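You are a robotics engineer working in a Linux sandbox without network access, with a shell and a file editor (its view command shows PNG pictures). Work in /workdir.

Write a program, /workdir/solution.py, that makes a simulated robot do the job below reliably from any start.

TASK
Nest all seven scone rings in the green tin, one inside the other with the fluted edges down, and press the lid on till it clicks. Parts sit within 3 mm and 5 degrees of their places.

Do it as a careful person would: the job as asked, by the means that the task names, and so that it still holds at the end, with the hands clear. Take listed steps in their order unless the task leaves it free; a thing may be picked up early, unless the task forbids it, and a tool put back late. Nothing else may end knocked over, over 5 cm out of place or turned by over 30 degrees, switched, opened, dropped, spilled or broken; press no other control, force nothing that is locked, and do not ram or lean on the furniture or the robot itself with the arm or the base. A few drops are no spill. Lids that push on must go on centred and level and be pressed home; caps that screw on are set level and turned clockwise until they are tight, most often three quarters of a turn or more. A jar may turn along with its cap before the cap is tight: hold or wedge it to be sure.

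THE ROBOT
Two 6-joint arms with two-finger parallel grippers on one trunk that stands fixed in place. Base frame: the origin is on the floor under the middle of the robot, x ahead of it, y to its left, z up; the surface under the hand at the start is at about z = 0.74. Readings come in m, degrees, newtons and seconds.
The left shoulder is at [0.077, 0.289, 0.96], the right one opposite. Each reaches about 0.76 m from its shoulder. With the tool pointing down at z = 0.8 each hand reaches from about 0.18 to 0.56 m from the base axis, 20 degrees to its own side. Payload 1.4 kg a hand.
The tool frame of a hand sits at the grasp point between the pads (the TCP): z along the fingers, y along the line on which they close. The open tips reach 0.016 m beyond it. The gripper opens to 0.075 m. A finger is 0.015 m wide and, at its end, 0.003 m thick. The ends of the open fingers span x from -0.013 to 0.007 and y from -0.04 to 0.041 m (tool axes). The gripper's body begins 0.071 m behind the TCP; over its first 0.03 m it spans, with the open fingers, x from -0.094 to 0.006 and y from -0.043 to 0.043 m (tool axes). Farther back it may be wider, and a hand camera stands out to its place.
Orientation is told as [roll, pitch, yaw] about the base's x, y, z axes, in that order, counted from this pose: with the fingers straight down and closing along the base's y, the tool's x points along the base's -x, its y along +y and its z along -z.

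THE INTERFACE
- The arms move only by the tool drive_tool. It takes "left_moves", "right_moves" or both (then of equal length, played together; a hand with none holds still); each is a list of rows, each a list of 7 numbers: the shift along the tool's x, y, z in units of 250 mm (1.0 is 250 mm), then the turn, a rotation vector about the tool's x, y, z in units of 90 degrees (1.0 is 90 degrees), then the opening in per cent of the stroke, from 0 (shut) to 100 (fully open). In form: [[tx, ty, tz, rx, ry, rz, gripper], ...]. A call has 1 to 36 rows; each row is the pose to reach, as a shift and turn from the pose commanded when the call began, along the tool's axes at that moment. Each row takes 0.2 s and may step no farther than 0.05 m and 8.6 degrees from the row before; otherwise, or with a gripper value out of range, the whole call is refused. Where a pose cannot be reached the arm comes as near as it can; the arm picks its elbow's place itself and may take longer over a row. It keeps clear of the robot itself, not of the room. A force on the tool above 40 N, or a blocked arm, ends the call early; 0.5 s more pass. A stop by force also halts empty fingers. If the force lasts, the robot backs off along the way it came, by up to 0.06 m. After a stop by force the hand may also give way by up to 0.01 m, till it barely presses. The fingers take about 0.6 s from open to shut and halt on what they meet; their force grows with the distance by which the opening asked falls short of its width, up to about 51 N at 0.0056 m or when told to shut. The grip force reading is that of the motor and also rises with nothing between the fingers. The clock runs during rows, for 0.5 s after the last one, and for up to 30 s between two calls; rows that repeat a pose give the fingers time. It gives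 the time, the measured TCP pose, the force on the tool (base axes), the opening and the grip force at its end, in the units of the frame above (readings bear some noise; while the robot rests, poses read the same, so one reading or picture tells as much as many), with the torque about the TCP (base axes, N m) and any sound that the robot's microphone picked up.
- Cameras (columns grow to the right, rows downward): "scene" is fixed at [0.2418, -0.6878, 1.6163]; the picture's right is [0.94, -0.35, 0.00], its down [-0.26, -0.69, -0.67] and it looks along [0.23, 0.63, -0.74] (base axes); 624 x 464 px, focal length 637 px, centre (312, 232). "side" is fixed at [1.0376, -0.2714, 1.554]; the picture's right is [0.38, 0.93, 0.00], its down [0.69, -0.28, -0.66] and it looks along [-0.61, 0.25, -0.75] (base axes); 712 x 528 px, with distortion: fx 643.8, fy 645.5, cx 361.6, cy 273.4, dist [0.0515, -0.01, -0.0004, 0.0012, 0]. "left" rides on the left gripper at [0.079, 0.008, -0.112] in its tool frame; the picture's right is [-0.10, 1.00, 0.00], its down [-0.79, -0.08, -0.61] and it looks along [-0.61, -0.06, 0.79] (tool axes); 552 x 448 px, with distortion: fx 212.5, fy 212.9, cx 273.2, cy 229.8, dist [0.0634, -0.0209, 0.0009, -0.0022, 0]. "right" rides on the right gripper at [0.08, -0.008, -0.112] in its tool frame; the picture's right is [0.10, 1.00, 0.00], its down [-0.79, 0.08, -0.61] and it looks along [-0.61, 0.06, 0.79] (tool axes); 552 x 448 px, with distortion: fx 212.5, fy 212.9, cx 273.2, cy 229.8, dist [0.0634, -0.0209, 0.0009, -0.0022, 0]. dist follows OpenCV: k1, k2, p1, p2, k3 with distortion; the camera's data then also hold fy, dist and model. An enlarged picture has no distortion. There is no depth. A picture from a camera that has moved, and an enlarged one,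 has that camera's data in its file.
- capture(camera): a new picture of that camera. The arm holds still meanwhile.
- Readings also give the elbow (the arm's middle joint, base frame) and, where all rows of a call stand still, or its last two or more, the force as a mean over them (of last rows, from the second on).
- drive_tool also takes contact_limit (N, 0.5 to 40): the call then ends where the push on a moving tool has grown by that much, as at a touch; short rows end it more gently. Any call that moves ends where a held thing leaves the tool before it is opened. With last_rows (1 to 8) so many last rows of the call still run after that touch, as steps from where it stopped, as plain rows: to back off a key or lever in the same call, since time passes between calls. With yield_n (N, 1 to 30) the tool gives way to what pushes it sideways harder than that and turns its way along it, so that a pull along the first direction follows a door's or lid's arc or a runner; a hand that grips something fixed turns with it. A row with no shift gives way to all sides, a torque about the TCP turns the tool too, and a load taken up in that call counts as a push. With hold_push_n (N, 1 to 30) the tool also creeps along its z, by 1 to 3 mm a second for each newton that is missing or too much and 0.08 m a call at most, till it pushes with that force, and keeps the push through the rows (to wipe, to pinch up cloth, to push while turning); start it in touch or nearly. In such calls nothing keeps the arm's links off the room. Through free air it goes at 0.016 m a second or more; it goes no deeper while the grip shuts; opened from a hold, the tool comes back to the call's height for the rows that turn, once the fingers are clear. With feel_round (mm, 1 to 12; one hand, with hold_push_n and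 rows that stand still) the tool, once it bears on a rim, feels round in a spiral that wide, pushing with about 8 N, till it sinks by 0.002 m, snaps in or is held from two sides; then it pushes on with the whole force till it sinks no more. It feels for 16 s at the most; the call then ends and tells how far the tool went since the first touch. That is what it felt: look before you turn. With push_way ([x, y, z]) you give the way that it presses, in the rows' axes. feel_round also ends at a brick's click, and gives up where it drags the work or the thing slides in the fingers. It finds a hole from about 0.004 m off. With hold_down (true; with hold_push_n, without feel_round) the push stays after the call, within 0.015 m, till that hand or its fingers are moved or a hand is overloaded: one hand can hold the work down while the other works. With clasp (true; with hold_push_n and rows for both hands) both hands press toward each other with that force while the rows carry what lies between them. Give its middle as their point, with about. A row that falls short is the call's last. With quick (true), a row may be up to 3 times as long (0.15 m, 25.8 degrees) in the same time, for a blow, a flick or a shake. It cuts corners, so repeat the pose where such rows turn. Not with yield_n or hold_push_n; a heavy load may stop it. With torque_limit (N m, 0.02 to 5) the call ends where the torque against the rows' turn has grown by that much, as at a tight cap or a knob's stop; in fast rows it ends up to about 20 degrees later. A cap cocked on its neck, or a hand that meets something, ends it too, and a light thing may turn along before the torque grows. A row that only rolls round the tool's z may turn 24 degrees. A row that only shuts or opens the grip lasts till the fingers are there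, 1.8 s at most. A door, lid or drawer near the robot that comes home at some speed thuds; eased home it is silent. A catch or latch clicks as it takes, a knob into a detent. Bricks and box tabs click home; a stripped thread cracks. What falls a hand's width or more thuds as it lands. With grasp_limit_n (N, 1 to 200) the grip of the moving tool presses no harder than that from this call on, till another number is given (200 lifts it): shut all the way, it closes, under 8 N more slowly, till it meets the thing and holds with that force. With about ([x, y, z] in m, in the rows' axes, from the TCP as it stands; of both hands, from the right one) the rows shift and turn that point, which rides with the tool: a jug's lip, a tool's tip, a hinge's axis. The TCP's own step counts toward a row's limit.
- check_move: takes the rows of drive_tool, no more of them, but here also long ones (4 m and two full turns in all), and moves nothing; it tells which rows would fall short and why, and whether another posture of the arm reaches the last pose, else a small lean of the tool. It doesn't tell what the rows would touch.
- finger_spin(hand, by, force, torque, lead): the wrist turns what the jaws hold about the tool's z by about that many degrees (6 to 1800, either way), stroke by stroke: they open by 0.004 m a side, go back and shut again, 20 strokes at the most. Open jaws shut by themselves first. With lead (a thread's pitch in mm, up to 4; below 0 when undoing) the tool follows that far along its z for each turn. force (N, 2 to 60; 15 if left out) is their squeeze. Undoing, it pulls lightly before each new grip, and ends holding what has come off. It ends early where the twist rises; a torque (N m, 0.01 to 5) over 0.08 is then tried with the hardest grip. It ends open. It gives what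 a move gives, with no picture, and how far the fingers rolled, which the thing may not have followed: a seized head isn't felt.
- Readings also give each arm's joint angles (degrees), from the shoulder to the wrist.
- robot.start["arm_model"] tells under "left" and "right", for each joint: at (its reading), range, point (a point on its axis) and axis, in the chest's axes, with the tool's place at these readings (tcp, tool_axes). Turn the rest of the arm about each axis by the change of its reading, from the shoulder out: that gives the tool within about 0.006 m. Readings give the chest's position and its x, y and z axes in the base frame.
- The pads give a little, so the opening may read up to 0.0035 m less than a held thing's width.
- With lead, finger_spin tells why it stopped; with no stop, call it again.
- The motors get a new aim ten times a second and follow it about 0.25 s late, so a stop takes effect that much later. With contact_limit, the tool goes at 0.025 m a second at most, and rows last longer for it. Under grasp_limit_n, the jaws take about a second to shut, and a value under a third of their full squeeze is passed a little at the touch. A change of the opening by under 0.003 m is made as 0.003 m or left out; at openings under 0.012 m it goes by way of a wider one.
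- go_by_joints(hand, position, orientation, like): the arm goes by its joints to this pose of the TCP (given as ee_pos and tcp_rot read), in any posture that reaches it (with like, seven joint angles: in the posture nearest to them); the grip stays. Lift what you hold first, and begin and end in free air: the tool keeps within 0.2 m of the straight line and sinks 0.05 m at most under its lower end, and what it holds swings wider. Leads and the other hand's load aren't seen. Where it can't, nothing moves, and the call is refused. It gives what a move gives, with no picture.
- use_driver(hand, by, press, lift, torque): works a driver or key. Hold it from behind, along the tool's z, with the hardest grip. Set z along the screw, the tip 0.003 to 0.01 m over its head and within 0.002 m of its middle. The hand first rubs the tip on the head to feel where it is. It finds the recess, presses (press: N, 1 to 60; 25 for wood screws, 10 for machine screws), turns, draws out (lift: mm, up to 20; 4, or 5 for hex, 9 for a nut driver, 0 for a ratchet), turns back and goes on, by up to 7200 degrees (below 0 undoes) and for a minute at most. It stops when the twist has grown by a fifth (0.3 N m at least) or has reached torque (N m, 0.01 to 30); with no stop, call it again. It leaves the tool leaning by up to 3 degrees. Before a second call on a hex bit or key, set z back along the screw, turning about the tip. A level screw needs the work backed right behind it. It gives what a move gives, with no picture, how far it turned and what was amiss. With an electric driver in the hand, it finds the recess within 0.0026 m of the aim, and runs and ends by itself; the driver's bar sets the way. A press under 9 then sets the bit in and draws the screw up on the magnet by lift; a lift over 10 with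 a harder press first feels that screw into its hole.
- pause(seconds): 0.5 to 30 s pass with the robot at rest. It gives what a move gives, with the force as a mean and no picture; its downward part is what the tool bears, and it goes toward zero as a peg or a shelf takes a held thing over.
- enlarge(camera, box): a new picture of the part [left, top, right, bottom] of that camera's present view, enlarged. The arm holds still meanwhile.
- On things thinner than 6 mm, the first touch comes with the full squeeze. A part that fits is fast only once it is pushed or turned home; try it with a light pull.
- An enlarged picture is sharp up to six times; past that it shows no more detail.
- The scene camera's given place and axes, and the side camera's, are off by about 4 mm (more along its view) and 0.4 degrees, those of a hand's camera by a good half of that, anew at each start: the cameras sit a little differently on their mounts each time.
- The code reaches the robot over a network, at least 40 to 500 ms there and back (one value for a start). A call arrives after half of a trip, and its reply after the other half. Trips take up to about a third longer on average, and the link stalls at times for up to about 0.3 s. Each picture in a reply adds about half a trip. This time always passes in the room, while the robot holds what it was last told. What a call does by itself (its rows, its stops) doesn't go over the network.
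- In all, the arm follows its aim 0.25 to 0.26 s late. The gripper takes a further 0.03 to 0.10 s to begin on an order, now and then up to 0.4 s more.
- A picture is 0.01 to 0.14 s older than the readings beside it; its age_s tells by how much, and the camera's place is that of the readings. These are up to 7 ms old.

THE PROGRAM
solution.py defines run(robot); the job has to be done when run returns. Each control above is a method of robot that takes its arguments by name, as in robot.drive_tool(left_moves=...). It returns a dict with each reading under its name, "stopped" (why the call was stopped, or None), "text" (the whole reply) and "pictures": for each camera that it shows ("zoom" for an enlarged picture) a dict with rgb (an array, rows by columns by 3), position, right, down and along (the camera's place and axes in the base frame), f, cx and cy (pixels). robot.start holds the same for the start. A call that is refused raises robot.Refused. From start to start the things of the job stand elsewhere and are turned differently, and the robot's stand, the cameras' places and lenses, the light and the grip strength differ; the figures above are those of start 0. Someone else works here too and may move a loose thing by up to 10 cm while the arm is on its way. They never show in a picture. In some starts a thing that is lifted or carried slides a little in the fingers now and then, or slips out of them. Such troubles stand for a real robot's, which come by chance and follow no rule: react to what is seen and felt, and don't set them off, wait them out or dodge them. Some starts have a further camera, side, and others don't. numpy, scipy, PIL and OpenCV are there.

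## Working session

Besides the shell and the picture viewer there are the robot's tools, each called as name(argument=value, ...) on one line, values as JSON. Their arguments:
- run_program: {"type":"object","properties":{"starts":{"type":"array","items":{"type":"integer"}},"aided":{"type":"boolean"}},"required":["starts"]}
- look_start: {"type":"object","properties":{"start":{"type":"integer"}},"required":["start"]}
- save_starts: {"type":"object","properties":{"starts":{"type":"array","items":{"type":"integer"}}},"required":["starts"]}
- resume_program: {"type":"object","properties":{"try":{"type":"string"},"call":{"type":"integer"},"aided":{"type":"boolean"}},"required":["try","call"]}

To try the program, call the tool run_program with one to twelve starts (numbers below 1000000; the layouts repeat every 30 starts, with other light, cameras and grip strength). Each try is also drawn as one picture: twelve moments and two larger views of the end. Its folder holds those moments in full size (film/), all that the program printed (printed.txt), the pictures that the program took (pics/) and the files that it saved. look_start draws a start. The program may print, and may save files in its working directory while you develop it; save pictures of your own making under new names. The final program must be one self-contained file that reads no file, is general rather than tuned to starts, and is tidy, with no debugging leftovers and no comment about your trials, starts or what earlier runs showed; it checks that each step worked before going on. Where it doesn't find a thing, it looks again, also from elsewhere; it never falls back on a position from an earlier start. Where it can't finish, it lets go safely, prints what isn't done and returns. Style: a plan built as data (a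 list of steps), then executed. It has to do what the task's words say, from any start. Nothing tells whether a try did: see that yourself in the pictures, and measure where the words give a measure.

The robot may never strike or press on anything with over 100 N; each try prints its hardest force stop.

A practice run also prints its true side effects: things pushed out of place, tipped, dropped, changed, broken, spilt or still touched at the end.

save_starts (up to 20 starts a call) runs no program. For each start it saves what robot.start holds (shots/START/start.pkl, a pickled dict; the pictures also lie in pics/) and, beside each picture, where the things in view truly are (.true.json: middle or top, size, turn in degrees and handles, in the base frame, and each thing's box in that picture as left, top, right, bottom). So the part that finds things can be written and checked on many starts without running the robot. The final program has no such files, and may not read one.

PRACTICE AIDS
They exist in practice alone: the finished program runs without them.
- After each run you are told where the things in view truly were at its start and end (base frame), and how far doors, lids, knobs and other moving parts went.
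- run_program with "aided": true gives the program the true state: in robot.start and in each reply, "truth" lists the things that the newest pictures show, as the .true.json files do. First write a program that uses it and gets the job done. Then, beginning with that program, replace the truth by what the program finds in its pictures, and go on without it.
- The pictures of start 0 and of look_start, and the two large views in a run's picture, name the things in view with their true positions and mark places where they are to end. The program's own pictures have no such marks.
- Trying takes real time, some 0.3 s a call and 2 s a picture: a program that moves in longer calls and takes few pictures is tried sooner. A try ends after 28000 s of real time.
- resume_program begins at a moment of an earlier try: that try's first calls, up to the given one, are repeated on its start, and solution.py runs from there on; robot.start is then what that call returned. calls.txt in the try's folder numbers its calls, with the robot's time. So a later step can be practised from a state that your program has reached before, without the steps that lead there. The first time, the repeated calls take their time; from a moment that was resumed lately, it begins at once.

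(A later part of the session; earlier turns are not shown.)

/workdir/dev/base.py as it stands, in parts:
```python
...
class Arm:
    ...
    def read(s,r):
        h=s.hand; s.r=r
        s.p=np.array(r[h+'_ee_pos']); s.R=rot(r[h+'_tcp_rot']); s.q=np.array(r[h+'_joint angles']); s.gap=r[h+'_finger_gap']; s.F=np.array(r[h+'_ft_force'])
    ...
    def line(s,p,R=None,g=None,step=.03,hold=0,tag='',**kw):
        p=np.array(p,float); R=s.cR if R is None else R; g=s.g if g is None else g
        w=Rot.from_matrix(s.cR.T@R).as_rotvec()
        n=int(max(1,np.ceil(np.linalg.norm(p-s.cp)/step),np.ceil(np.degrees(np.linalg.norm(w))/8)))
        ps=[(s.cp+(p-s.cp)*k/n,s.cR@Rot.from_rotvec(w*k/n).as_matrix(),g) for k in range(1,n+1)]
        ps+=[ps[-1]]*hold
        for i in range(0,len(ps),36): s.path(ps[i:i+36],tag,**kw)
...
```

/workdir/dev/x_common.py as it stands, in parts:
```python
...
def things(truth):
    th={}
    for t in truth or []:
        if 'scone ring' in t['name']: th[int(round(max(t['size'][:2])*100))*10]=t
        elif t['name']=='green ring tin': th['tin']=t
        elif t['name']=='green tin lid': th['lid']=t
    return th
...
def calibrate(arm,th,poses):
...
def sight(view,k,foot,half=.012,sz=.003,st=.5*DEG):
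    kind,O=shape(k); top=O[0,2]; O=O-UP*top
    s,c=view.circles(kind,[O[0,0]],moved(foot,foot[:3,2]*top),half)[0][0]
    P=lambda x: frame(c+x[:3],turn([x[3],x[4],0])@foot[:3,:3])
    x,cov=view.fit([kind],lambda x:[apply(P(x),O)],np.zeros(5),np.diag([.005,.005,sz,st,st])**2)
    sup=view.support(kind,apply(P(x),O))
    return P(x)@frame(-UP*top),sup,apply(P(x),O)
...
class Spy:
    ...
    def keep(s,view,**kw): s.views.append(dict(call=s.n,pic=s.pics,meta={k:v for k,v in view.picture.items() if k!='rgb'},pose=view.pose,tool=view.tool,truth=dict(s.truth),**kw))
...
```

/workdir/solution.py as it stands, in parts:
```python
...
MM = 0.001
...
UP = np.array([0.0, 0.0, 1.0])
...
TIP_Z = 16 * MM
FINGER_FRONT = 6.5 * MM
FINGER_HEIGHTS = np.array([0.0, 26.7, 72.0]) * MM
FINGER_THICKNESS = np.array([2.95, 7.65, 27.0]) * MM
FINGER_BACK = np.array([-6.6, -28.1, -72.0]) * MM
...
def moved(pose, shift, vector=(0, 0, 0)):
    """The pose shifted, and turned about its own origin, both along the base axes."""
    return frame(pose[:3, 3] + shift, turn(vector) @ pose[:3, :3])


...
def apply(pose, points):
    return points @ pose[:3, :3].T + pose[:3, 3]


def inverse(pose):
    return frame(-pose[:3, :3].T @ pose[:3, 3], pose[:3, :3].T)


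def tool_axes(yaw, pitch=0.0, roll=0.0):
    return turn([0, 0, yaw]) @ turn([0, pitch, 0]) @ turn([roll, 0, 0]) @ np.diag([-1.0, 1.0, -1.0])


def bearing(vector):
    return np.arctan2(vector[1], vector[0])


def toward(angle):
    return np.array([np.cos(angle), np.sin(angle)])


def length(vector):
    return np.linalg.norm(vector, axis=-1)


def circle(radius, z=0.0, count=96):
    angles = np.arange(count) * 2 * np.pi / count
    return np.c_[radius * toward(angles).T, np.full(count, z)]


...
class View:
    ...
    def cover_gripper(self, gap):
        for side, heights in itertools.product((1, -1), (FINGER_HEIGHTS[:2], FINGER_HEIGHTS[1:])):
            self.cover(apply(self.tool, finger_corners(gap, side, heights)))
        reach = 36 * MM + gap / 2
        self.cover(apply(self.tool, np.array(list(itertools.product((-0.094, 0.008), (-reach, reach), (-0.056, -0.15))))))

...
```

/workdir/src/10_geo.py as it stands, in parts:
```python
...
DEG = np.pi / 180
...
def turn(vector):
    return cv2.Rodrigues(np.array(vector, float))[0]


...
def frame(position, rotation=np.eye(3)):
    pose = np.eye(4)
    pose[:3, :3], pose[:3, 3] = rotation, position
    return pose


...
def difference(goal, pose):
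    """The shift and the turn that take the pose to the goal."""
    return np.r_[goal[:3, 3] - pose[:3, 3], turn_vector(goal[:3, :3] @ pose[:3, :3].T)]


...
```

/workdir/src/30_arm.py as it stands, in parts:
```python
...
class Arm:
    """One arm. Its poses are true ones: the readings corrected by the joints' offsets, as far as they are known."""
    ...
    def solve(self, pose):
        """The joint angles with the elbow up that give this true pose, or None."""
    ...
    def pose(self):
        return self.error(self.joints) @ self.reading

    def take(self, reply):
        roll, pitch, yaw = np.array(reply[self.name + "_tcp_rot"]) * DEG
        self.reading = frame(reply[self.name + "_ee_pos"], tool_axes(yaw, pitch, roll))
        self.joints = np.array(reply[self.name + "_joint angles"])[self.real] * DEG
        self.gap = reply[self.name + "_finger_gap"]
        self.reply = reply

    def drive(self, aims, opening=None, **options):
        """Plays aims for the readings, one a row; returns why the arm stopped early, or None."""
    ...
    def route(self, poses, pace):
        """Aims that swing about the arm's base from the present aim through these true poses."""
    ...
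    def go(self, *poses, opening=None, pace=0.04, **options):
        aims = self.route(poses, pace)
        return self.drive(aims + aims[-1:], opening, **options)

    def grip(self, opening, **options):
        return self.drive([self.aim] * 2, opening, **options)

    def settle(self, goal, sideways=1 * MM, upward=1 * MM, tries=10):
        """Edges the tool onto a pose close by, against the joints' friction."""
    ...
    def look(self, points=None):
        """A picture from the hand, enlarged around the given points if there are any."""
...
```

View /workdir/tmp/m.png

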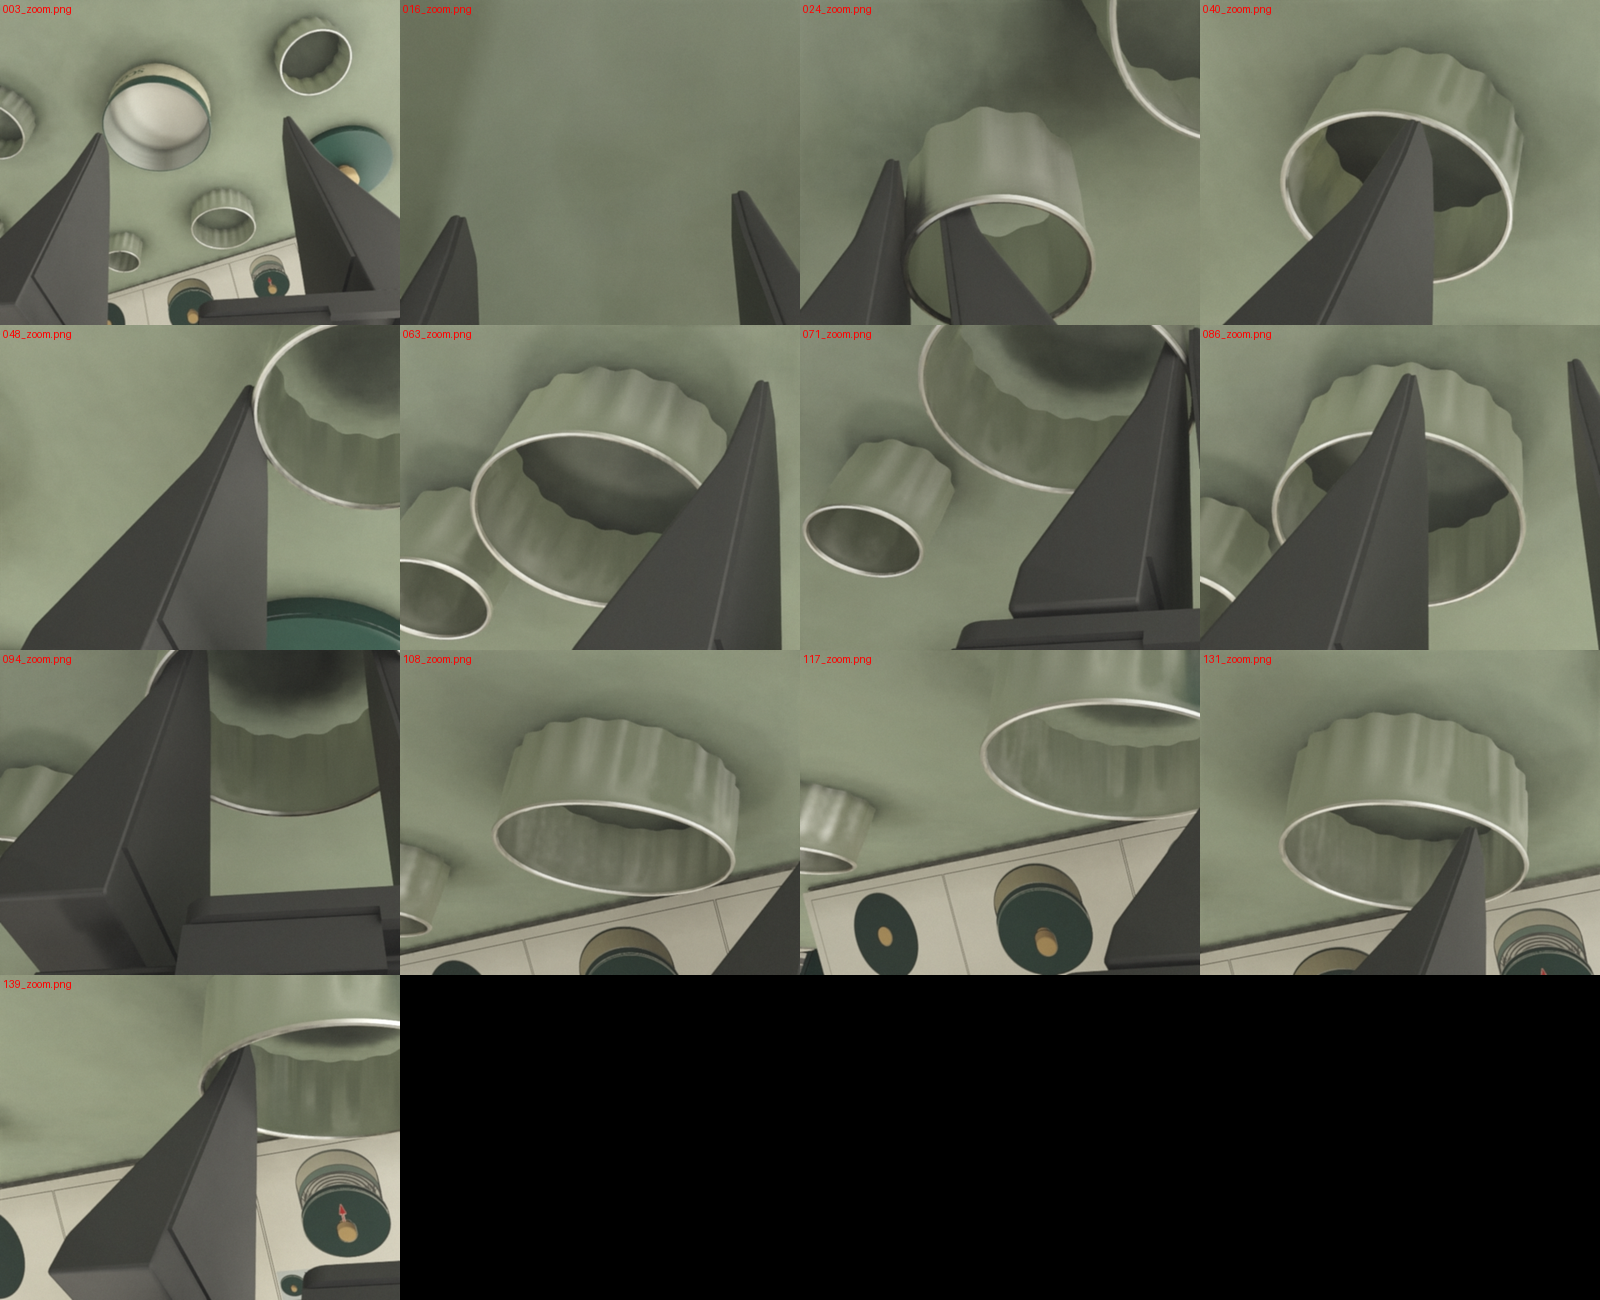

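```bash
cd /workdir && cat > dev/a6.py <<'E'
import pickle,sys,numpy as np,types
exec(open('src/10_geo.py').read()+open('src/20_vision.py').read()+open('src/30_arm.py').read())
np.set_printoptions(precision=1,suppress=True,linewidth=220)
run,start,h=sys.argv[1],int(sys.argv[2]),sys.argv[3]
log,views=pickle.load(open(run+'/log.pkl','rb'))
st=pickle.load(open(f'shots/{start}/start.pkl','rb'))
a=Arm(types.SimpleNamespace(start=st),h)
aim=a.reading
for n,k,kw,r in log:
    rows=kw.get(h+'_moves')
    if not rows: continue
    row=np.array(rows[-1]); aim=aim@frame(row[:3]*.25,turn(row[3:6]*90*DEG)); a.take(r)
    if r['stopped']: aim=a.reading
    d=difference(aim,a.reading)
    extra=[k for k in r if not k.startswith(('left','right','chest','clock','truth','stopped'))]
    if n<int(sys.argv[4]): print(n,len(rows),row[:3]*250,row[3:6]*90,'aim-read',d[:3]*1000,d[3:]/DEG,extra)
E
python dev/a6.py runs/011_start2 2 left 70
```

```text
2 6 [-73.6 -73.1  55.7] [ 0.3 -0.  18.4] aim-read [-0.  -0.4  0.6] [-0.  -0.  -0.4] []
4 2 [0. 0. 0.] [0. 0. 0.] aim-read [ 0.3 -0.2  0.7] [-0.1 -0.1 -0.3] []
6 8 [-37.2  17.6  74. ] [ -0.2   2.  -50.8] aim-read [ 0.5  0.5 -0.6] [-0.1  0.1  0.3] []
8 14 [ 55.  -83.1   0.5] [ -1.1  -0.  104. ] aim-read [-0.6 -0.6 -1. ] [ 0.1  0.1 -0.5] []
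12 14 [-134.7 -210.2   78.4] [ -1.2   0.4 -10.2] aim-read [-0.5  0.6 -3.3] [ 0.1 -0.2  0.2] []
14 2 [-46.9  65.8   9.2] [0. 0. 0.] aim-read [-0.5  0.9 -3.8] [ 0.3 -0.2 -0.2] []
15 2 [3.  0.1 6.5] [0. 0. 0.] aim-read [ 2.3 -2.7  4.4] [-0.8 -0.9 -0.2] []
16 2 [-4.6  0.6 -2. ] [0. 0. 0.] aim-read [-0.8  2.4 -3.5] [ 0.6  0.1 -0.2] []
17 2 [ 5.9 -0.2 12.8] [0. 0. 0.] aim-read [0.7 0.8 1.1] [-0.1 -0.3 -0.2] []
18 2 [0. 0. 0.] [0. 0. 0.] aim-read [-0.1  0.9 -1.5] [ 0.1  0.1 -0.1] []
19 4 [ -2.6  -0.4 -23.8] [ 0.3  0.  -8.3] aim-read [-0.   0.4  2.5] [-0.2  0.1  0.4] []
21 3 [  0.1  -0.1 -40. ] [-0. -0.  0.] aim-read [-1.5  0.6  5.2] [0.6 0.6 0.4] []
22 4 [90.1 -6.9  1. ] [-0.   0.   1.8] aim-read [-0.1 -3.  12.1] [-0.3 -0.1 -0.1] []
23 6 [-120.4  -71.8    0.1] [-0.  -0.   8.1] aim-read [ -0.2 -42.1   5.3] [ 0.7  0.4 -2.4] []
24 5 [47.  76.6 -1.1] [-0.1 -0.  -9.9] aim-read [  7.3 -45.   10.8] [-0.4 -0.3 -2. ] []
25 2 [-46.6 -22.9  16.9] [0. 0. 0.] aim-read [  1.9 -45.4   6.4] [ 0.2  0.2 -2.2] []
26 2 [ 5.  -3.9 15.7] [0. 0. 0.] aim-read [  3.5 -48.1  15.2] [-0.8 -0.5 -2.2] []
27 2 [-3.8 -0.4  0.3] [0. 0. 0.] aim-read [ -1.1 -44.9   4.2] [ 0.8  0.5 -2.3] []
28 2 [0. 0. 0.] [0. 0. 0.] aim-read [  0.9 -45.3   6.5] [ 0.4  0.3 -2.2] []
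29 3 [ 41.   26.3 -12.8] [0.2 0.  0. ] aim-read [  5.7 -43.3   9.8] [ 0.1  0.3 -2.3] []
32 15 [222.  318.6  23.7] [  1.7   0.2 -52.8] aim-read [ 17.6 -48.7   6.4] [ 0.2  0.2 -2.4] []
34 2 [-19.6 -50.9  -1.3] [0. 0. 0.] aim-read [ 16.4 -50.2   7.8] [ 0.2  0.5 -2.3] []
35 2 [ 0.8 -1.   3.9] [0. 0. 0.] aim-read [ 15.9 -51.    5.4] [ 0.2  0.5 -2.3] []
36 2 [ 0.2 -0.8  8.9] [0. 0. 0.] aim-read [ 15.7 -51.4   5.1] [ 0.2  0.4 -2.3] []
37 2 [ 0.1 -0.4  4.9] [0. 0. 0.] aim-read [ 16.2 -50.7   5.8] [ 0.2  0.4 -2.3] []
38 2 [0. 0. 0.] [0. 0. 0.] aim-read [ 15.8 -51.2   6.2] [ 0.2  0.4 -2.4] []
39 9 [ 16.3  51.4 -14.5] [-0.  -0.   0.2] aim-read [ 20.4 -47.8  11.3] [ 0.3 -0.4 -2.2] []
41 3 [  1.1   0.1 -40.3] [0. 0. 0.] aim-read [ 20.4 -48.7  12. ] [ 0.3 -0.1 -2.2] []
42 5 [60.1 68.1  1.1] [  0.4   0.  -11.4] aim-read [ 22.4 -45.2  10.5] [ 0.3 -0.2 -2.3] []
43 5 [  25.5 -136.1    0.6] [-0.8 -0.1 23.9] aim-read [ 17.  -46.3   9.1] [ 0.5 -0.1 -2.3] []
44 5 [-41.5  81.4  -0.2] [  0.4   0.  -12.6] aim-read [ 18.6 -48.7   7.9] [ 0.4  0.4 -2.4] []
45 2 [-19.4 -49.1  21.2] [0. 0. 0.] aim-read [ 18.5 -51.4   7.1] [ 0.3  0.  -2.4] []
46 2 [-0.4 -2.3 11.3] [0. 0. 0.] aim-read [ 16.1 -51.4   6.1] [ 0.3  0.3 -2.3] []
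47 2 [ 2.1 -0.  10.7] [0. 0. 0.] aim-read [ 16.2 -51.3   5.5] [ 0.3  0.2 -2.3] []
48 2 [0. 0. 0.] [0. 0. 0.] aim-read [ 16.  -51.2   6. ] [ 0.3  0.4 -2.3] []
49 4 [ 17.1  51.3 -23. ] [0. 0. 0.] aim-read [ 17.2 -47.9  11.8] [ 0.3  0.4 -2.4] []
51 16 [  53.3 -273.8   19.9] [-1.3 -0.1 42.9] aim-read [  8.7 -45.4   6.7] [ 0.4 -0.  -2.2] []
53 2 [-40.9 -31.4  -2.6] [0. 0. 0.] aim-read [  6.  -47.5   6.4] [ 0.5  0.1 -2.3] []
54 2 [ 1.1 -2.7  6. ] [0. 0. 0.] aim-read [  4.9 -47.    4.5] [ 0.7  0.3 -2.2] []
55 2 [ 0.8 -0.4  8.5] [0. 0. 0.] aim-read [  4.6 -47.3   4. ] [ 0.7  0.3 -2.2] []
56 2 [-0.  -0.4  4.9] [0. 0. 0.] aim-read [  4.6 -46.9   3.7] [ 0.7  0.3 -2.2] []
57 2 [0. 0. 0.] [0. 0. 0.] aim-read [  5.1 -47.1   4. ] [ 0.5  0.1 -2.2] []
58 9 [ 36.3  31.2 -15. ] [-0.  -0.   0.4] aim-read [ 11.6 -47.1  11.5] [-0.  -0.5 -2.7] []
60 3 [  1.2   0.1 -40.1] [0. 0. 0.] aim-read [ 10.6 -47.1  11.9] [ 0.2 -0.2 -2.7] []
61 4 [89.9  7.8  1.2] [ 0.   0.  -0.4] aim-read [ 11.9 -43.8   9.4] [ 0.1 -0.3 -2.3] []
62 7 [-100.6 -100.1   -1.1] [-0.4 -0.  11.5] aim-read [  4.1 -44.1   6.3] [ 0.9  0.4 -2.4] []
63 4 [28.9 87.6  0.6] [  0.4   0.  -11.1] aim-read [  9.8 -46.5  10. ] [-0.2 -0.2 -2.4] []
64 2 [-40.6 -27.4  18.1] [0. 0. 0.] aim-read [  6.3 -48.9   7. ] [ 0.2  0.4 -2.2] []
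65 2 [ 1.3 -3.5 13.9] [0. 0. 0.] aim-read [  5.  -47.4   4.1] [ 0.3  0.5 -2.1] []
66 2 [ 1.5  0.2 12.5] [0. 0. 0.] aim-read [  5.4 -47.4   4.5] [ 0.3  0.5 -2.1] []
67 2 [0. 0. 0.] [0. 0. 0.] aim-read [  5.5 -47.8   5.3] [ 0.4  0.6 -2.5] []
68 3 [ 37.2  30.7 -24.4] [0. 0. 0.] aim-read [  9.  -47.2  10.7] [-0.  -0.  -2.6] []
```

```bash
cd /workdir
python - <<'E'
import re
s=open('/workdir/src/30_arm.py').read()
s=s.replace('''        aims = self.route(poses, pace)
        return self.drive(aims + aims[-1:], opening, **options)
''','''        aims = self.route(poses, pace)
        stopped = self.drive(aims + aims[-1:], opening, **options)
        lag = difference(self.aim, self.reading)
        if length(lag[:3]) > 9 * MM or length(lag[3:]) > 2.5 * DEG:
            self.aim = self.reading
        return stopped
''')
open('/workdir/src/30_arm.py','w').write(s)
E
cat > dev/e6.py <<'E'
def hold2(k,lean,h):
    R=k/2000-.0017; c,s=np.cos(lean),np.sin(lean)
    d=TIP_Z*c+FINGER_FRONT*s-h
    H=np.array([0,*FINGER_HEIGHTS]); X=np.array([FINGER_FRONT,*FINGER_BACK]); pts=[]
    for HH,XX in ((FINGER_HEIGHTS,np.full(3,FINGER_FRONT)),(H,X)):
        D=(TIP_Z-HH)*c+XX*s; U=(TIP_Z-HH)*s-XX*c
        pts.append([np.interp(-d,-D,U),np.interp(-d,-D,np.interp(HH,FINGER_HEIGHTS,FINGER_THICKNESS))])
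    a,b=np.array(pts); L=length(b-a); n=np.array([-(b-a)[1],(b-a)[0]])/L
    centre=(a+b)/2-n*np.sqrt(R*R-L*L/4)
    return d,centre[0],-2*centre[1]
def go(robot):
    th=robot.truth; A={h:Arm(robot,h) for h in ('left','right')}
    def now(k): 
        t=things(a.reply.get('truth')).get(k)
        return None if t is None else (np.array(t['centre']),t['tilt'])
    def ok(arm,p,lean):
        j=arm.solve(frame(np.r_[p[:2],.83],tool_axes(bearing(np.array(p[:2])-arm.base),-lean)))
        return j is not None and j[2]>36*DEG and p[0]>.29
    rings=[30,40,50]
    name=max(A,key=lambda h:sum(ok(A[h],th[k]['centre'],19*DEG) for k in rings)); a=A[name]; b=A['left' if name=='right' else 'right']
    s=1 if name=='left' else -1
    b.go(frame([.27,-s*.36,.98],tool_axes(0)))
    def axes(p,lean=0,dy=0): return tool_axes(bearing(np.array(p[:2])-a.base)+dy*DEG,-lean)
    P=lambda p,dy=0: frame(p,axes(p,0,dy))
    calibrate(a,th,[P([.36,s*.2,.95]),P([.40,s*.2,.88],45),P([.40,s*.1,.88],-45)])
    tr=lambda k: np.r_[th[k]['centre'][:2],th[k]['foot_top_z'][0]]
    for k in rings:
      for lean in np.array([19,10,28,19])*DEG:
        a.look()
        if not ok(a,tr(k),lean) or th[k]['tilt']>5: continue
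        h={30:.012,40:.016,50:.02}[k]; d,u,gap=hold2(k,lean,h); narrow=max(gap-.012,.001)
        def tool(p,up): return frame(np.r_[p[:2]-u*toward(bearing(p[:2]-a.base)),p[2]+.032+d+up],axes(p,lean))
        a.go(moved(a.pose,[0,0,.83-a.pose[2,3]]),tool(tr(k),.05),opening=narrow)
        for _ in range(3):
            p=tr(k); a.go(tool(p,h+.014)); robot.pause(seconds=1.5); v=a.look(circle(k/2000+.02,.03)+tr(k))
            if length(p-tr(k))<.002: break
        v.cover_gripper(a.gap); robot.keep(v,tag='above',k=k,gap=a.gap)
        F,sup,O=sight(v,k,frame(tr(k)),sz=.001); p=F[:3,3]; err=p-tr(k)
        for up in (h+.007,h+.002,h/2,0):
            m=difference(tool(p,up),a.pose); a.drive([moved(a.aim,m[:3]*f) for f in (.5,1)])
        e=difference(tool(p,0),a.pose)[:3]*1000; c0=now(k); steps=[]
        g=gap-.0015
        for _ in range(5):
            st=a.grip(g); steps.append((round(g*1000,1),round(a.gap*1000,1),now(k)[1]))
            if st or g-a.gap>.0015: break
            g+=.0031
        c1=now(k)
        rel=lambda: None if now(k) is None else (apply(inverse(a.pose),now(k)[0]+err)*1000,now(k)[1])
        r0=rel(); a.go(tool(p,.02),pace=.01); out=[rel()]
        v=a.look(circle(k/2000+.02,.05)+tr(k)); robot.keep(v,tag='held',k=k,gap=a.gap,lean=lean)
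        for dx,dy in ((0,0),(-.03,.05),(0,0)): a.go(tool(p+[dx,dy,0],.06))
        out.append(rel()); g1=a.gap
        for uu in (.03,.015,.006,0):
            m=difference(tool(p,uu),a.pose); a.drive([moved(a.aim,m[:3]*f) for f in (.5,1)])
        st2=a.grip(g+.0031); more=(round(a.opening*1000,1),round(a.gap*1000,1),now(k)[1])
        c2=now(k); a.grip(narrow); c3=now(k)
        f=lambda r:'%s t%d'%(np.round(r[0]-r0[0]).astype(int),r[1]) if r and r0 else '?'
        print(k,'lean',round(lean/DEG),'e',e,'exp',round(gap*1000,1),steps,'shift',(c1[0]-c0[0])*1000,st,'|',*map(f,out),g1,more,st2,'| rel',(c3[0]-c2[0])*1000,c3[1])
        a.go(moved(a.pose,UP*.035))
E
cat src/[123]0*.py dev/x_common.py dev/e6.py > solution.py
```

```text
(no output)
```

run_program(starts=[28,1,5,7], aided=true)

```text
start 28: the program ran to its end; ended at 299 s after 227 calls; force stops 0; side effects: none; picture: runs/012_start28/film.png
truly, at the start (base frame, m): green ring tin middle [0.316, 0.404, 0.76], turned 24.0 degrees; fluted scone ring middle [0.321, 0.184, 0.756], turned -87.0 degrees; fluted scone ring middle [0.41, 0.307, 0.756], turned -89.0 degrees; fluted scone ring middle [0.534, -0.027, 0.756], turned 32.0 degrees; fluted scone ring middle [0.426, 0.468, 0.756], turned 33.0 degrees; fluted scone ring middle [0.485, 0.363, 0.756], turned -130.0 degrees; fluted scone ring middle [0.472, 0.101, 0.756], turned 19.0 degrees; fluted scone ring middle [0.581, 0.22, 0.756], turned 136.0 degrees; green tin lid middle [0.29, 0.652, 0.757], turned -52.0 degrees; leaflet middle [0.65, 0.473, 0.873], turned -45.0 degrees
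truly, at the end (base frame, m): green ring tin middle [0.316, 0.404, 0.76], turned 24.0 degrees; fluted scone ring middle [0.322, 0.188, 0.756], turned -100.0 degrees; fluted scone ring middle [0.405, 0.308, 0.756], turned -88.0 degrees; fluted scone ring middle [0.534, -0.026, 0.756], turned 33.0 degrees; fluted scone ring middle [0.426, 0.468, 0.756], turned 33.0 degrees; fluted scone ring middle [0.485, 0.363, 0.756], turned -130.0 degrees; fluted scone ring middle [0.472, 0.101, 0.756], turned 19.0 degrees; fluted scone ring middle [0.581, 0.22, 0.756], turned 136.0 degrees; green tin lid middle [0.29, 0.652, 0.757], turned -52.0 degrees; spare oven door middle [0.827, -0.124, 0.78], turned -45.0 degrees; black pivot nut middle [0.85, -0.255, 0.797], turned -45.0 degrees; brass keeper nut middle [0.863, -0.313, 0.8], turned -45.0 degrees; latch keeper middle [0.886, -0.29, 0.784], turned -45.0 degrees; brass keeper nut middle [0.908, -0.268, 0.8], turned -45.0 degrees
mount [2.3 0.3 0.3] [-0. -0.  0.] [np.float64(0.32), np.float64(0.26), np.float32(0.04), np.float32(0.19), np.float64(0.37), np.float64(0.46), np.float64(0.43), np.float32(0.13), np.float32(0.18), np.float64(0.19)]
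cal 3.1 [ 0.3  1.6 -1.7  1.9  1.  -1.7] [-0.1  0.1 -0.1] [-0. -0. -0.]
cal 3.68 [ 0.3  1.8 -2.5  2.6  0.7 -1.7] [ 0.6 -0.6  2. ] [-0.1  0.4 -0. ]
cal 1.83 [ 0.1  1.9 -2.5  2.6  0.8 -1.8] [ 1.2  1.4 -0. ] [ 0.1 -0.1  0. ]
30 lean 19 e [-1.2  1.1 -0.1] exp 9.0 [(np.float64(7.5), 8.0, 0), (np.float64(10.6), 10.6, 2), (np.float64(13.7), 10.6, 2)] shift [3. 1. 0.] None | [0 0 1] t2 [1 0 2] t2 0.0106 (16.8, 10.7, 2) None | rel [0. 1. 0.] 0
30 lean 10 e [-0.  -0.1  1.2] exp 7.5 [(np.float64(6.0), 6.0, 0), (np.float64(9.1), 8.3, 1), (np.float64(12.2), 8.3, 1)] shift [0. 0. 0.] None | [1 1 1] t1 [1 1 1] t1 0.0084 (15.3, 8.8, 2) None | rel [-1.  0. -1.] 0
30 lean 28 e [-0.8  0.8  1.1] exp 9.3 [(np.float64(7.8), 8.0, 0), (np.float64(10.9), 9.8, 0), (np.float64(14.0), 10.0, 0)] shift [ 1. -1.  0.] None | [0 0 1] t0 [1 0 2] t0 0.0101 (17.1, 10.9, 1) None | rel [0. 0. 0.] 0
30 lean 19 e [-0.4  0.8 -1. ] exp 9.0 [(np.float64(7.5), 8.0, 0), (np.float64(10.6), 11.0, 0), (np.float64(13.7), 11.6, 0)] shift [0. 0. 0.] None | [0 0 1] t1 [0 0 2] t0 0.0116 (16.8, 11.8, 0) None | rel [0. 0. 0.] 0
40 lean 19 e [-0.4 -0.7 -0.2] exp 18.5 [(np.float64(17.0), 17.0, 0), (np.float64(20.1), 19.6, 1), (np.float64(23.2), 19.6, 1)] shift [0. 0. 0.] None | [1 1 1] t1 [1 0 1] t1 0.0197 (26.3, 19.8, 1) None | rel [ 0.  0. -1.] 0
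40 lean 10 e [ 1.5 -0.2  0.4] exp 17.3 [(np.float64(15.8), 15.7, 0), (np.float64(18.9), 17.8, 0), (np.float64(22.0), 17.8, 0)] shift [-3.  0.  0.] None | [1 0 0] t1 [ 1 -1  1] t0 0.0178 (25.1, 18.0, 0) None | rel [ 0.  0. -1.] 0
40 lean 28 e [ 0.6  0.2 -1. ] exp 18.7 [(np.float64(17.2), 17.0, 0), (np.float64(20.3), 20.0, 0), (np.float64(23.4), 21.5, 1)] shift [-1.  1.  0.] None | [0 0 1] t0 [1 0 2] t1 0.0216 (26.5, 21.6, 0) None | rel [0. 0. 0.] 0
40 lean 19 e [ 0.8 -0.7  0.6] exp 18.5 [(np.float64(17.0), 17.3, 0), (np.float64(20.1), 20.3, 0), (np.float64(23.2), 20.9, 0)] shift [-1.  0.  0.] None | [1 0 0] t1 [1 0 1] t0 0.021 (26.3, 21.1, 1) None | rel [ 0.  0. -1.] 0
50 lean 28 e [-2.6  2.6 -2.4] exp 27.4 [(np.float64(25.9), 25.7, 0), (np.float64(29.0), 27.5, 1)] shift [1. 1. 0.] None | [ 0 -1  0] t1 [0 0 1] t1 0.0276 (32.1, 27.7, 1) None | rel [0. 0. 0.] 0

start 1: the program crashed; ended at 187 s after 149 calls; force stops 2, the hardest at 522 N; side effects: none; picture: runs/012_start1/film.png
truly, at the start (base frame, m): green ring tin middle [0.539, -0.062, 0.76], turned 87.0 degrees; fluted scone ring middle [0.65, 0.04, 0.756], turned 180.0 degrees; fluted scone ring middle [0.438, -0.012, 0.756], turned -142.0 degrees; fluted scone ring middle [0.434, -0.134, 0.756], turned -96.0 degrees; fluted scone ring middle [0.376, 0.145, 0.756], turned -150.0 degrees; fluted scone ring middle [0.331, -0.256, 0.756], turned 57.0 degrees; fluted scone ring middle [0.52, 0.1, 0.756], turned -75.0 degrees; fluted scone ring middle [0.549, -0.255, 0.756], turned -122.0 degrees; green tin lid middle [0.584, 0.239, 0.757], turned -170.0 degrees; spare oven door middle [0.497, -0.623, 0.78], turned -90.0 degrees; black pivot nut middle [0.421, -0.732, 0.797],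 turned -90.0 degrees; brass keeper nut middle [0.389, -0.782, 0.8], turned -90.0 degrees; latch keeper middle [0.421, -0.782, 0.784], turned -90.0 degrees; brass keeper nut middle [0.453, -0.782, 0.8], turned -90.0 degrees; new latch middle [0.421, -0.788, 0.799], turned -90.0 degrees
truly, at the end (base frame, m): 
mount [ 0.7 -2.8 -0.4] [ 0.  0. -0.] [np.float32(0.41), np.float64(0.44), np.float32(0.15), np.float32(0.24), np.float64(0.42), np.float64(0.5), np.float64(0.47), np.float32(0.16), np.float32(0.15), np.float64(0.27)]
cal 2.62 [ 0.1 -1.9  2.1 -2.   0.2  1.5] [-0.2 -0.  -0.2] [ 0.  -0.1 -0. ]
cal 1.41 [-0.1 -2.1  2.5 -2.3 -0.2  1.3] [-0.3 -0.5 -0.4] [ 0.4 -0.  -0.1]
cal 3.12 [-0.  -1.8  2.3 -2.2  0.   1.4] [ 0.5 -0.1 -1.7] [-0.4  0.2  0. ]
40 lean 19 e [-0.9 -0.7 -0.6] exp 18.5 [(np.float64(17.0), 16.9, 0), (np.float64(20.1), 17.3, 0)] shift [1. 2. 0.] None | [-1  1  1] t1 [0 1 0] t1 0.0175 (23.2, 17.5, 0) None | rel [0. 0. 0.] 0
40 lean 10 e [-0.5 -0.9  0. ] exp 17.3 [(np.float64(15.8), 12.6, 4)] shift [1. 2. 2.] None | [1 0 1] t6 [1 2 0] t5 0.0128 (18.9, 13.0, 5) None | rel [-1.  0. -2.] 0
40 lean 28 e [-1.3  0.1 -0.9] exp 18.7 [(np.float64(17.2), 17.5, 0), (np.float64(20.3), 18.9, 1), (np.float64(23.4), 19.1, 1)] shift [1. 2. 0.] None | [1 0 0] t1 [ 0  1 -1] t2 0.0191 (26.5, 19.3, 1) None | rel [0. 0. 0.] 0
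40 lean 19 e [-2.  -1.4 -1.1] exp 18.5 [(np.float64(17.0), 17.3, 0), (np.float64(20.1), 16.9, 7)] shift [ 3.  8. 11.] stopped in row 2 (right hand): the force on the tool passed its limit at 66 N (the readings are from after the stop); the commanded pose is now the measured one | [0 1 1] t7 [0 2 1] t7 0.0169 (23.2, 17.3, 6) None | rel [-3.  1. -2.] 0
50 lean 19 e [ 0.2 -1.1  0.1] exp 27.4 [(np.float64(25.9), 26.3, 0), (np.float64(29.0), 27.0, 0)] shift [0. 0. 0.] None | [-1  0  0] t1 [-1  1 -1] t0 0.0272 (32.1, 27.2, 0) None | rel [ 0.  1. -1.] 0
Traceback (most recent call last):
  File "solution.py", line 491, in run
    try: go(robot)
         ~~^^^^^^^
  File "solution.py", line 547, in go
    st2=a.grip(g+.0031); more=(round(a.opening*1000,1),round(a.gap*1000,1),now(k)[1])
                                                                           ~~~~~~^^^
TypeError: 'NoneType' object is not subscriptable

start 5: the program ran to its end; ended at 253 s after 196 calls; force stops 1, the hardest at 2390 N; side effects: ring on the floor; picture: runs/012_start5/film.png
truly, at the start (base frame, m): green ring tin middle [0.46, -0.045, 0.76], turned -4.0 degrees; fluted scone ring middle [0.334, -0.206, 0.756], turned -8.0 degrees; fluted scone ring middle [0.467, 0.059, 0.756], turned -141.0 degrees; fluted scone ring middle [0.52, -0.345, 0.756], turned -19.0 degrees; fluted scone ring middle [0.295, -0.086, 0.756], turned -49.0 degrees; fluted scone ring middle [0.603, -0.011, 0.756], turned 36.0 degrees; fluted scone ring middle [0.407, 0.245, 0.756], turned 158.0 degrees; fluted scone ring middle [0.512, -0.241, 0.756], turned 14.0 degrees; green tin lid middle [0.593, 0.292, 0.757], turned -175.0 degrees; spare oven door middle [0.497, -0.623, 0.78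], turned -90.0 degrees; black pivot nut middle [0.421, -0.732, 0.797], turned -90.0 degrees; brass keeper nut middle [0.389, -0.782, 0.8], turned -90.0 degrees; latch keeper middle [0.421, -0.782, 0.784], turned -90.0 degrees; brass keeper nut middle [0.453, -0.782, 0.8], turned -90.0 degrees; new latch middle [0.421, -0.788, 0.799], turned -90.0 degrees
truly, at the end (base frame, m): green ring tin middle [0.46, -0.045, 0.76], turned -4.0 degrees; fluted scone ring middle [-0.463, 0.418, 0.014], turned 85.0 degrees; fluted scone ring middle [0.467, 0.066, 0.756], turned -152.0 degrees; fluted scone ring middle [0.515, -0.343, 0.756], turned -21.0 degrees; fluted scone ring middle [0.295, -0.086, 0.756], turned -49.0 degrees; fluted scone ring middle [0.603, -0.011, 0.756], turned 36.0 degrees; fluted scone ring middle [0.407, 0.245, 0.756], turned 158.0 degrees; fluted scone ring middle [0.512, -0.241, 0.756], turned 14.0 degrees; green tin lid middle [0.593, 0.292, 0.757], turned -175.0 degrees; spare oven door middle [0.497, -0.623, 0.78], turned -90.0 degrees; leaflet middle [0.794, -0.075, 0.873], turned -90.0 degrees; black pivot nut middle [0.421, -0.732, 0.797], turned -90.0 degrees; brass keeper nut middle [0.453, -0.782, 0.8], turned -90.0 degrees; latch keeper middle [0.421, -0.782, 0.784], turned -90.0 degrees
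mount [-1.3  2.2  4.1] [-0.  0.  0.] [np.float32(0.46), np.float64(0.47), np.float32(0.14), np.float32(0.2), np.float64(0.46), np.float32(0.41), np.float64(0.48), np.float32(0.15), np.float32(0.15), np.float64(0.27)]
cal 3.08 [-0.8 -0.7  1.1 -0.6 -0.7  3.2] [-0. -0. -0.] [ 0.  0. -0.]
cal 2.17 [-1.  -0.1  0.3  0.1 -0.9  3. ] [ 1.1 -0.5  0.1] [ 0.   0.5 -0. ]
cal 2.87 [-1.  -0.1  0.3  0.1 -0.7  3. ] [ 0.  -0.3 -0.4] [-0.2 -0.   0.1]
30 lean 19 e [-0.1  0.2  0.5] exp 9.0 [(np.float64(7.5), 7.9, 68)] shift [-605.  111. -180.] stopped in row 1 (right hand): the force on the tool passed its limit at 2390 N (the readings are from after the stop); the commanded pose is now the measured one | [168 571 521] t90 [ 68 560 646] t90 0.0079 (10.6, 11.0, 90) None | rel [0. 0. 0.] 90
40 lean 19 e [0.7 1.6 0.3] exp 18.5 [(np.float64(17.0), 17.0, 0), (np.float64(20.1), 18.5, 1)] shift [0. 2. 1.] None | [ 0 -2  0] t1 [1 0 1] t1 0.0185 (23.2, 18.7, 1) None | rel [-1.  0.  0.] 0
40 lean 28 e [-0.   1.2  1.7] exp 18.7 [(np.float64(17.2), 15.6, 2)] shift [0. 0. 1.] None | [ 0 -2  1] t1 [-1  1  0] t1 0.0156 (20.3, 15.8, 2) None | rel [ 0.  2. -3.] 0
40 lean 19 e [1.  0.7 1.1] exp 18.5 [(np.float64(17.0), 16.8, 0), (np.float64(20.1), 17.3, 0)] shift [-1.  1.  0.] None | [1 1 1] t1 [0 1 0] t1 0.0173 (23.2, 17.3, 1) None | rel [0. 0. 0.] 0
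50 lean 19 e [-0.1  0.3  1.7] exp 27.4 [(np.float64(25.9), 25.4, 0), (np.float64(29.0), 25.4, 1)] shift [ 1. -1.  0.] None | [ 0 -2  0] t1 [ 0  1 -1] t1 0.0254 (32.1, 25.7, 0) None | rel [ 0.  0. -2.] 0
50 lean 10 e [ 0.5 -0.2 -1.1] exp 26.3 [(np.float64(24.8), 24.5, 0), (np.float64(27.9), 26.6, 1), (np.float64(31.0), 26.6, 1)] shift [-1.  1.  0.] None | [ 0 -1  0] t1 [1 0 0] t1 0.0266 (34.1, 26.6, 1) None | rel [ 0.  0. -1.] 0
50 lean 28 e [ 0.6 -0.   0.3] exp 27.4 [(np.float64(25.9), 26.4, 0), (np.float64(29.0), 26.6, 0)] shift [-1.  0.  0.] None | [ 1 -1  0] t2 [1 2 0] t1 0.0269 (32.1, 27.1, 0) None | rel [ 0.  0. -1.] 0
50 lean 19 e [ 0.5 -0.9  0.5] exp 27.4 [(np.float64(25.9), 25.7, 0), (np.float64(29.0), 26.6, 0)] shift [0. 1. 0.] None | [ 1  0 -1] t2 [1 1 0] t0 0.0266 (32.1, 26.9, 0) None | rel [0. 0. 0.] 0

start 7: the program ran to its end; ended at 84 s after 64 calls; force stops 2, the hardest at 1179 N; side effects: none; picture: runs/012_start7/film.png
truly, at the start (base frame, m): green ring tin middle [0.527, -0.07, 0.76], turned -89.0 degrees; fluted scone ring middle [0.475, 0.132, 0.756], turned -145.0 degrees; fluted scone ring middle [0.485, 0.233, 0.756], turned -128.0 degrees; fluted scone ring middle [0.546, -0.192, 0.756], turned 162.0 degrees; fluted scone ring middle [0.266, 0.005, 0.756], turned 171.0 degrees; fluted scone ring middle [0.386, 0.02, 0.756], turned -49.0 degrees; fluted scone ring middle [0.638, -0.061, 0.756], turned -93.0 degrees; fluted scone ring middle [0.321, -0.211, 0.756], turned 128.0 degrees; green tin lid middle [0.351, 0.244, 0.757], turned 92.0 degrees; spare oven door middle [0.497, -0.623, 0.78], turned -90.0 degrees; black pivot nut middle [0.421, -0.732, 0.797], turned -90.0 degrees; brass keeper nut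 middle [0.389, -0.782, 0.8], turned -90.0 degrees; latch keeper middle [0.421, -0.782, 0.784], turned -90.0 degrees; brass keeper nut middle [0.453, -0.782, 0.8], turned -90.0 degrees; new latch middle [0.421, -0.788, 0.799], turned -90.0 degrees
truly, at the end (base frame, m): green ring tin middle [0.527, -0.07, 0.76], turned -89.0 degrees; fluted scone ring middle [-1.138, -0.429, 0.756], turned -138.0 degrees; fluted scone ring middle [0.467, 0.132, 0.737], turned -177.0 degrees; fluted scone ring middle [0.546, -0.192, 0.756], turned 162.0 degrees; fluted scone ring middle [0.266, 0.005, 0.756], turned 171.0 degrees; fluted scone ring middle [0.386, 0.02, 0.756], turned -49.0 degrees; fluted scone ring middle [0.638, -0.061, 0.756], turned -93.0 degrees; fluted scone ring middle [0.321, -0.211, 0.756], turned 128.0 degrees; green tin lid middle [0.351, 0.244, 0.757], turned 92.0 degrees; leaflet middle [0.792, -0.042, 0.873], turned -90.0 degrees; spare oven door middle [0.497, -0.623, 0.78], turned -90.0 degrees; black pivot nut middle [0.421, -0.732, 0.797], turned -90.0 degrees
mount [ 0.2  1.2 -0.1] [-0.1  0.   0.1] [np.float64(0.45), np.float64(0.47), np.float32(0.14), np.float32(0.18), np.float64(0.46), np.float32(0.38), np.float64(0.49), np.float32(0.15), np.float32(0.21), np.float64(0.41)]
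cal 2.35 [ 0.8  0.5 -1.   1.3  2.   1.6] [-0.2 -0.  -0.1] [ 0.  -0.1  0. ]
cal 1.42 [ 0.9  0.5 -1.2  1.6  2.1  1.6] [-0.3 -0.1  0.6] [ 0.1  0.1 -0.1]
cal 2.05 [ 0.6  0.7 -1.3  1.5  1.9  1.3] [ 2.1  1.5 -1.1] [-0.   0.1  0.1]
30 lean 19 e [-0.5 -0.2  0.5] exp 9.0 [(np.float64(7.5), 8.1, 97)] shift [-678.   48.  975.] stopped in row 1 (left hand): the force on the tool passed its limit at 1048 N (the readings are from after the stop); the commanded pose is now the measured one | [  959 -1251   558] t0 [  979 -1249   682] t0 0.0081 (10.6, 10.9, 0) None | rel [0. 0. 0.] 0
40 lean 19 e [-1.   0.4 -0.9] exp 18.5 [(np.float64(17.0), 16.9, 0), (np.float64(20.1), 20.0, 56)] shift [  4.  13. -17.] stopped in row 2 (left hand): the force on the tool passed its limit at 1179 N (the readings are from after the stop); the commanded pose is now the measured one | [174 -52 -84] t74 [ 95 -90 -80] t74 0.02 (23.2, 22.9, 75) None | rel [-2. -8.  0.] 74
```

```bash
cd /workdir
cat > dev/e7.py <<'E'
def go(robot):
    th=robot.truth; A={h:Arm(robot,h) for h in ('left','right')}
    def now(k): 
        t=things(a.reply.get('truth')).get(k)
        return None if t is None else (np.array(t['centre']),t['tilt'])
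    def lean_for(arm,p):
        if p[0]<.3: return None
        for lean in np.arange(0,25,3)*DEG:
            j=arm.solve(frame(np.r_[p[:2],.83],tool_axes(bearing(np.array(p[:2])-arm.base),-lean)))
            if j is not None and j[2]>38*DEG: return lean
    rings=[k for k in th if k not in('tin','lid')]
    name=max(A,key=lambda h:sum(lean_for(A[h],th[k]['centre']) is not None for k in rings)); a=A[name]; b=A['left' if name=='right' else 'right']
    s=1 if name=='left' else -1
    b.go(frame([.27,-s*.36,.98],tool_axes(0)))
    def axes(p,lean=0,dy=0): return tool_axes(bearing(np.array(p[:2])-a.base)+dy*DEG,-lean)
    P=lambda p,dy=0: frame(p,axes(p,0,dy))
    calibrate(a,th,[P([.36,s*.2,.95]),P([.40,s*.2,.88],45),P([.40,s*.1,.88],-45)])
    tr=lambda k: np.r_[th[k]['centre'][:2],th[k]['foot_top_z'][0]]
    res=[]
    def to(goal):
        m=difference(goal,a.pose); a.drive([moved(a.aim,m[:3]*f) for f in (.5,1)])
    for k in rings:
        a.look(); lean=lean_for(a,tr(k))
        if lean is None or th[k]['tilt']>5: continue
        mode='out' if k<=60 else 'wall'
        c,sn=np.cos(lean),np.sin(lean); h=.005+.003*sn/.4
        d=TIP_Z*c+FINGER_FRONT*sn-h; u=(TIP_Z-h/2)*sn+.002*c-.003*sn/.4; side=0 if mode=='out' else s*(k/2000-.001); wide=k/1000+.012 if mode=='out' else .014
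        def tool(p,up):
            R=axes(p,lean); return frame(np.r_[p[:2]-u*toward(bearing(p[:2]-a.base)),p[2]+.032+d+up]+R[:,1]*side,R)
        a.go(moved(a.pose,[0,0,.83-a.pose[2,3]]),tool(tr(k),.05),opening=wide)
        for _ in range(3):
            p=tr(k); a.go(tool(p,h+.014)); robot.pause(seconds=1.5); v=a.look(circle(k/2000+.02,.03)+tr(k))
            if length(p-tr(k))<.002: break
        v.cover_gripper(a.gap); robot.keep(v,tag='above',k=k,gap=a.gap)
        F,sup,O=sight(v,k,frame(tr(k)),sz=.002); err=F[:3,3]-tr(k); line=[]
        for drop,force in itertools.product((.003,.006,.010),(200,4,200,4)):
            if now(k) is None or now(k)[1]>5: break
            p=np.r_[now(k)[0][:2],.74]+err
            a.drive([a.aim],wide)
            for up in (h/2,0): to(tool(p,up))
            c0=now(k); st=a.grip(0,grasp_limit_n=force); a.drive([a.aim]*2); c1=now(k); g=a.gap
            to(tool(p,.016)); to(tool(p,.01+drop/2)); to(tool(p,drop)); c2=now(k)
            st2=a.grip(a.gap+.005); a.drive([a.aim]*2); c3=now(k)
            if None in (c0,c1,c2,c3): break
            dd=a.pose[:3,:3].T@(c3[0]-c2[0])*1000
            res.append((k,mode,lean,force,g,c2[1],dd,(c3[0]-c2[0])*1000,st,st2))
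            line.append('%s%d:%d,%d t%d'%('H' if force>9 else 's',round((c2[0]-c3[0])[2]*1000),*np.round((c3[0]-c2[0])[:2]*1000),c2[1])+(' STOP' if st or st2 else ''))
            to(tool(p,h+.004))
        print(k,mode,round(lean/DEG),'gap',g,' | '.join(line))
        a.go(moved(a.pose,UP*.035))
    pickle.dump(res,open('res.pkl','wb'))
E
cat src/[123]0*.py dev/x_common.py dev/e7.py > solution.py
```

```text
(no output)
```

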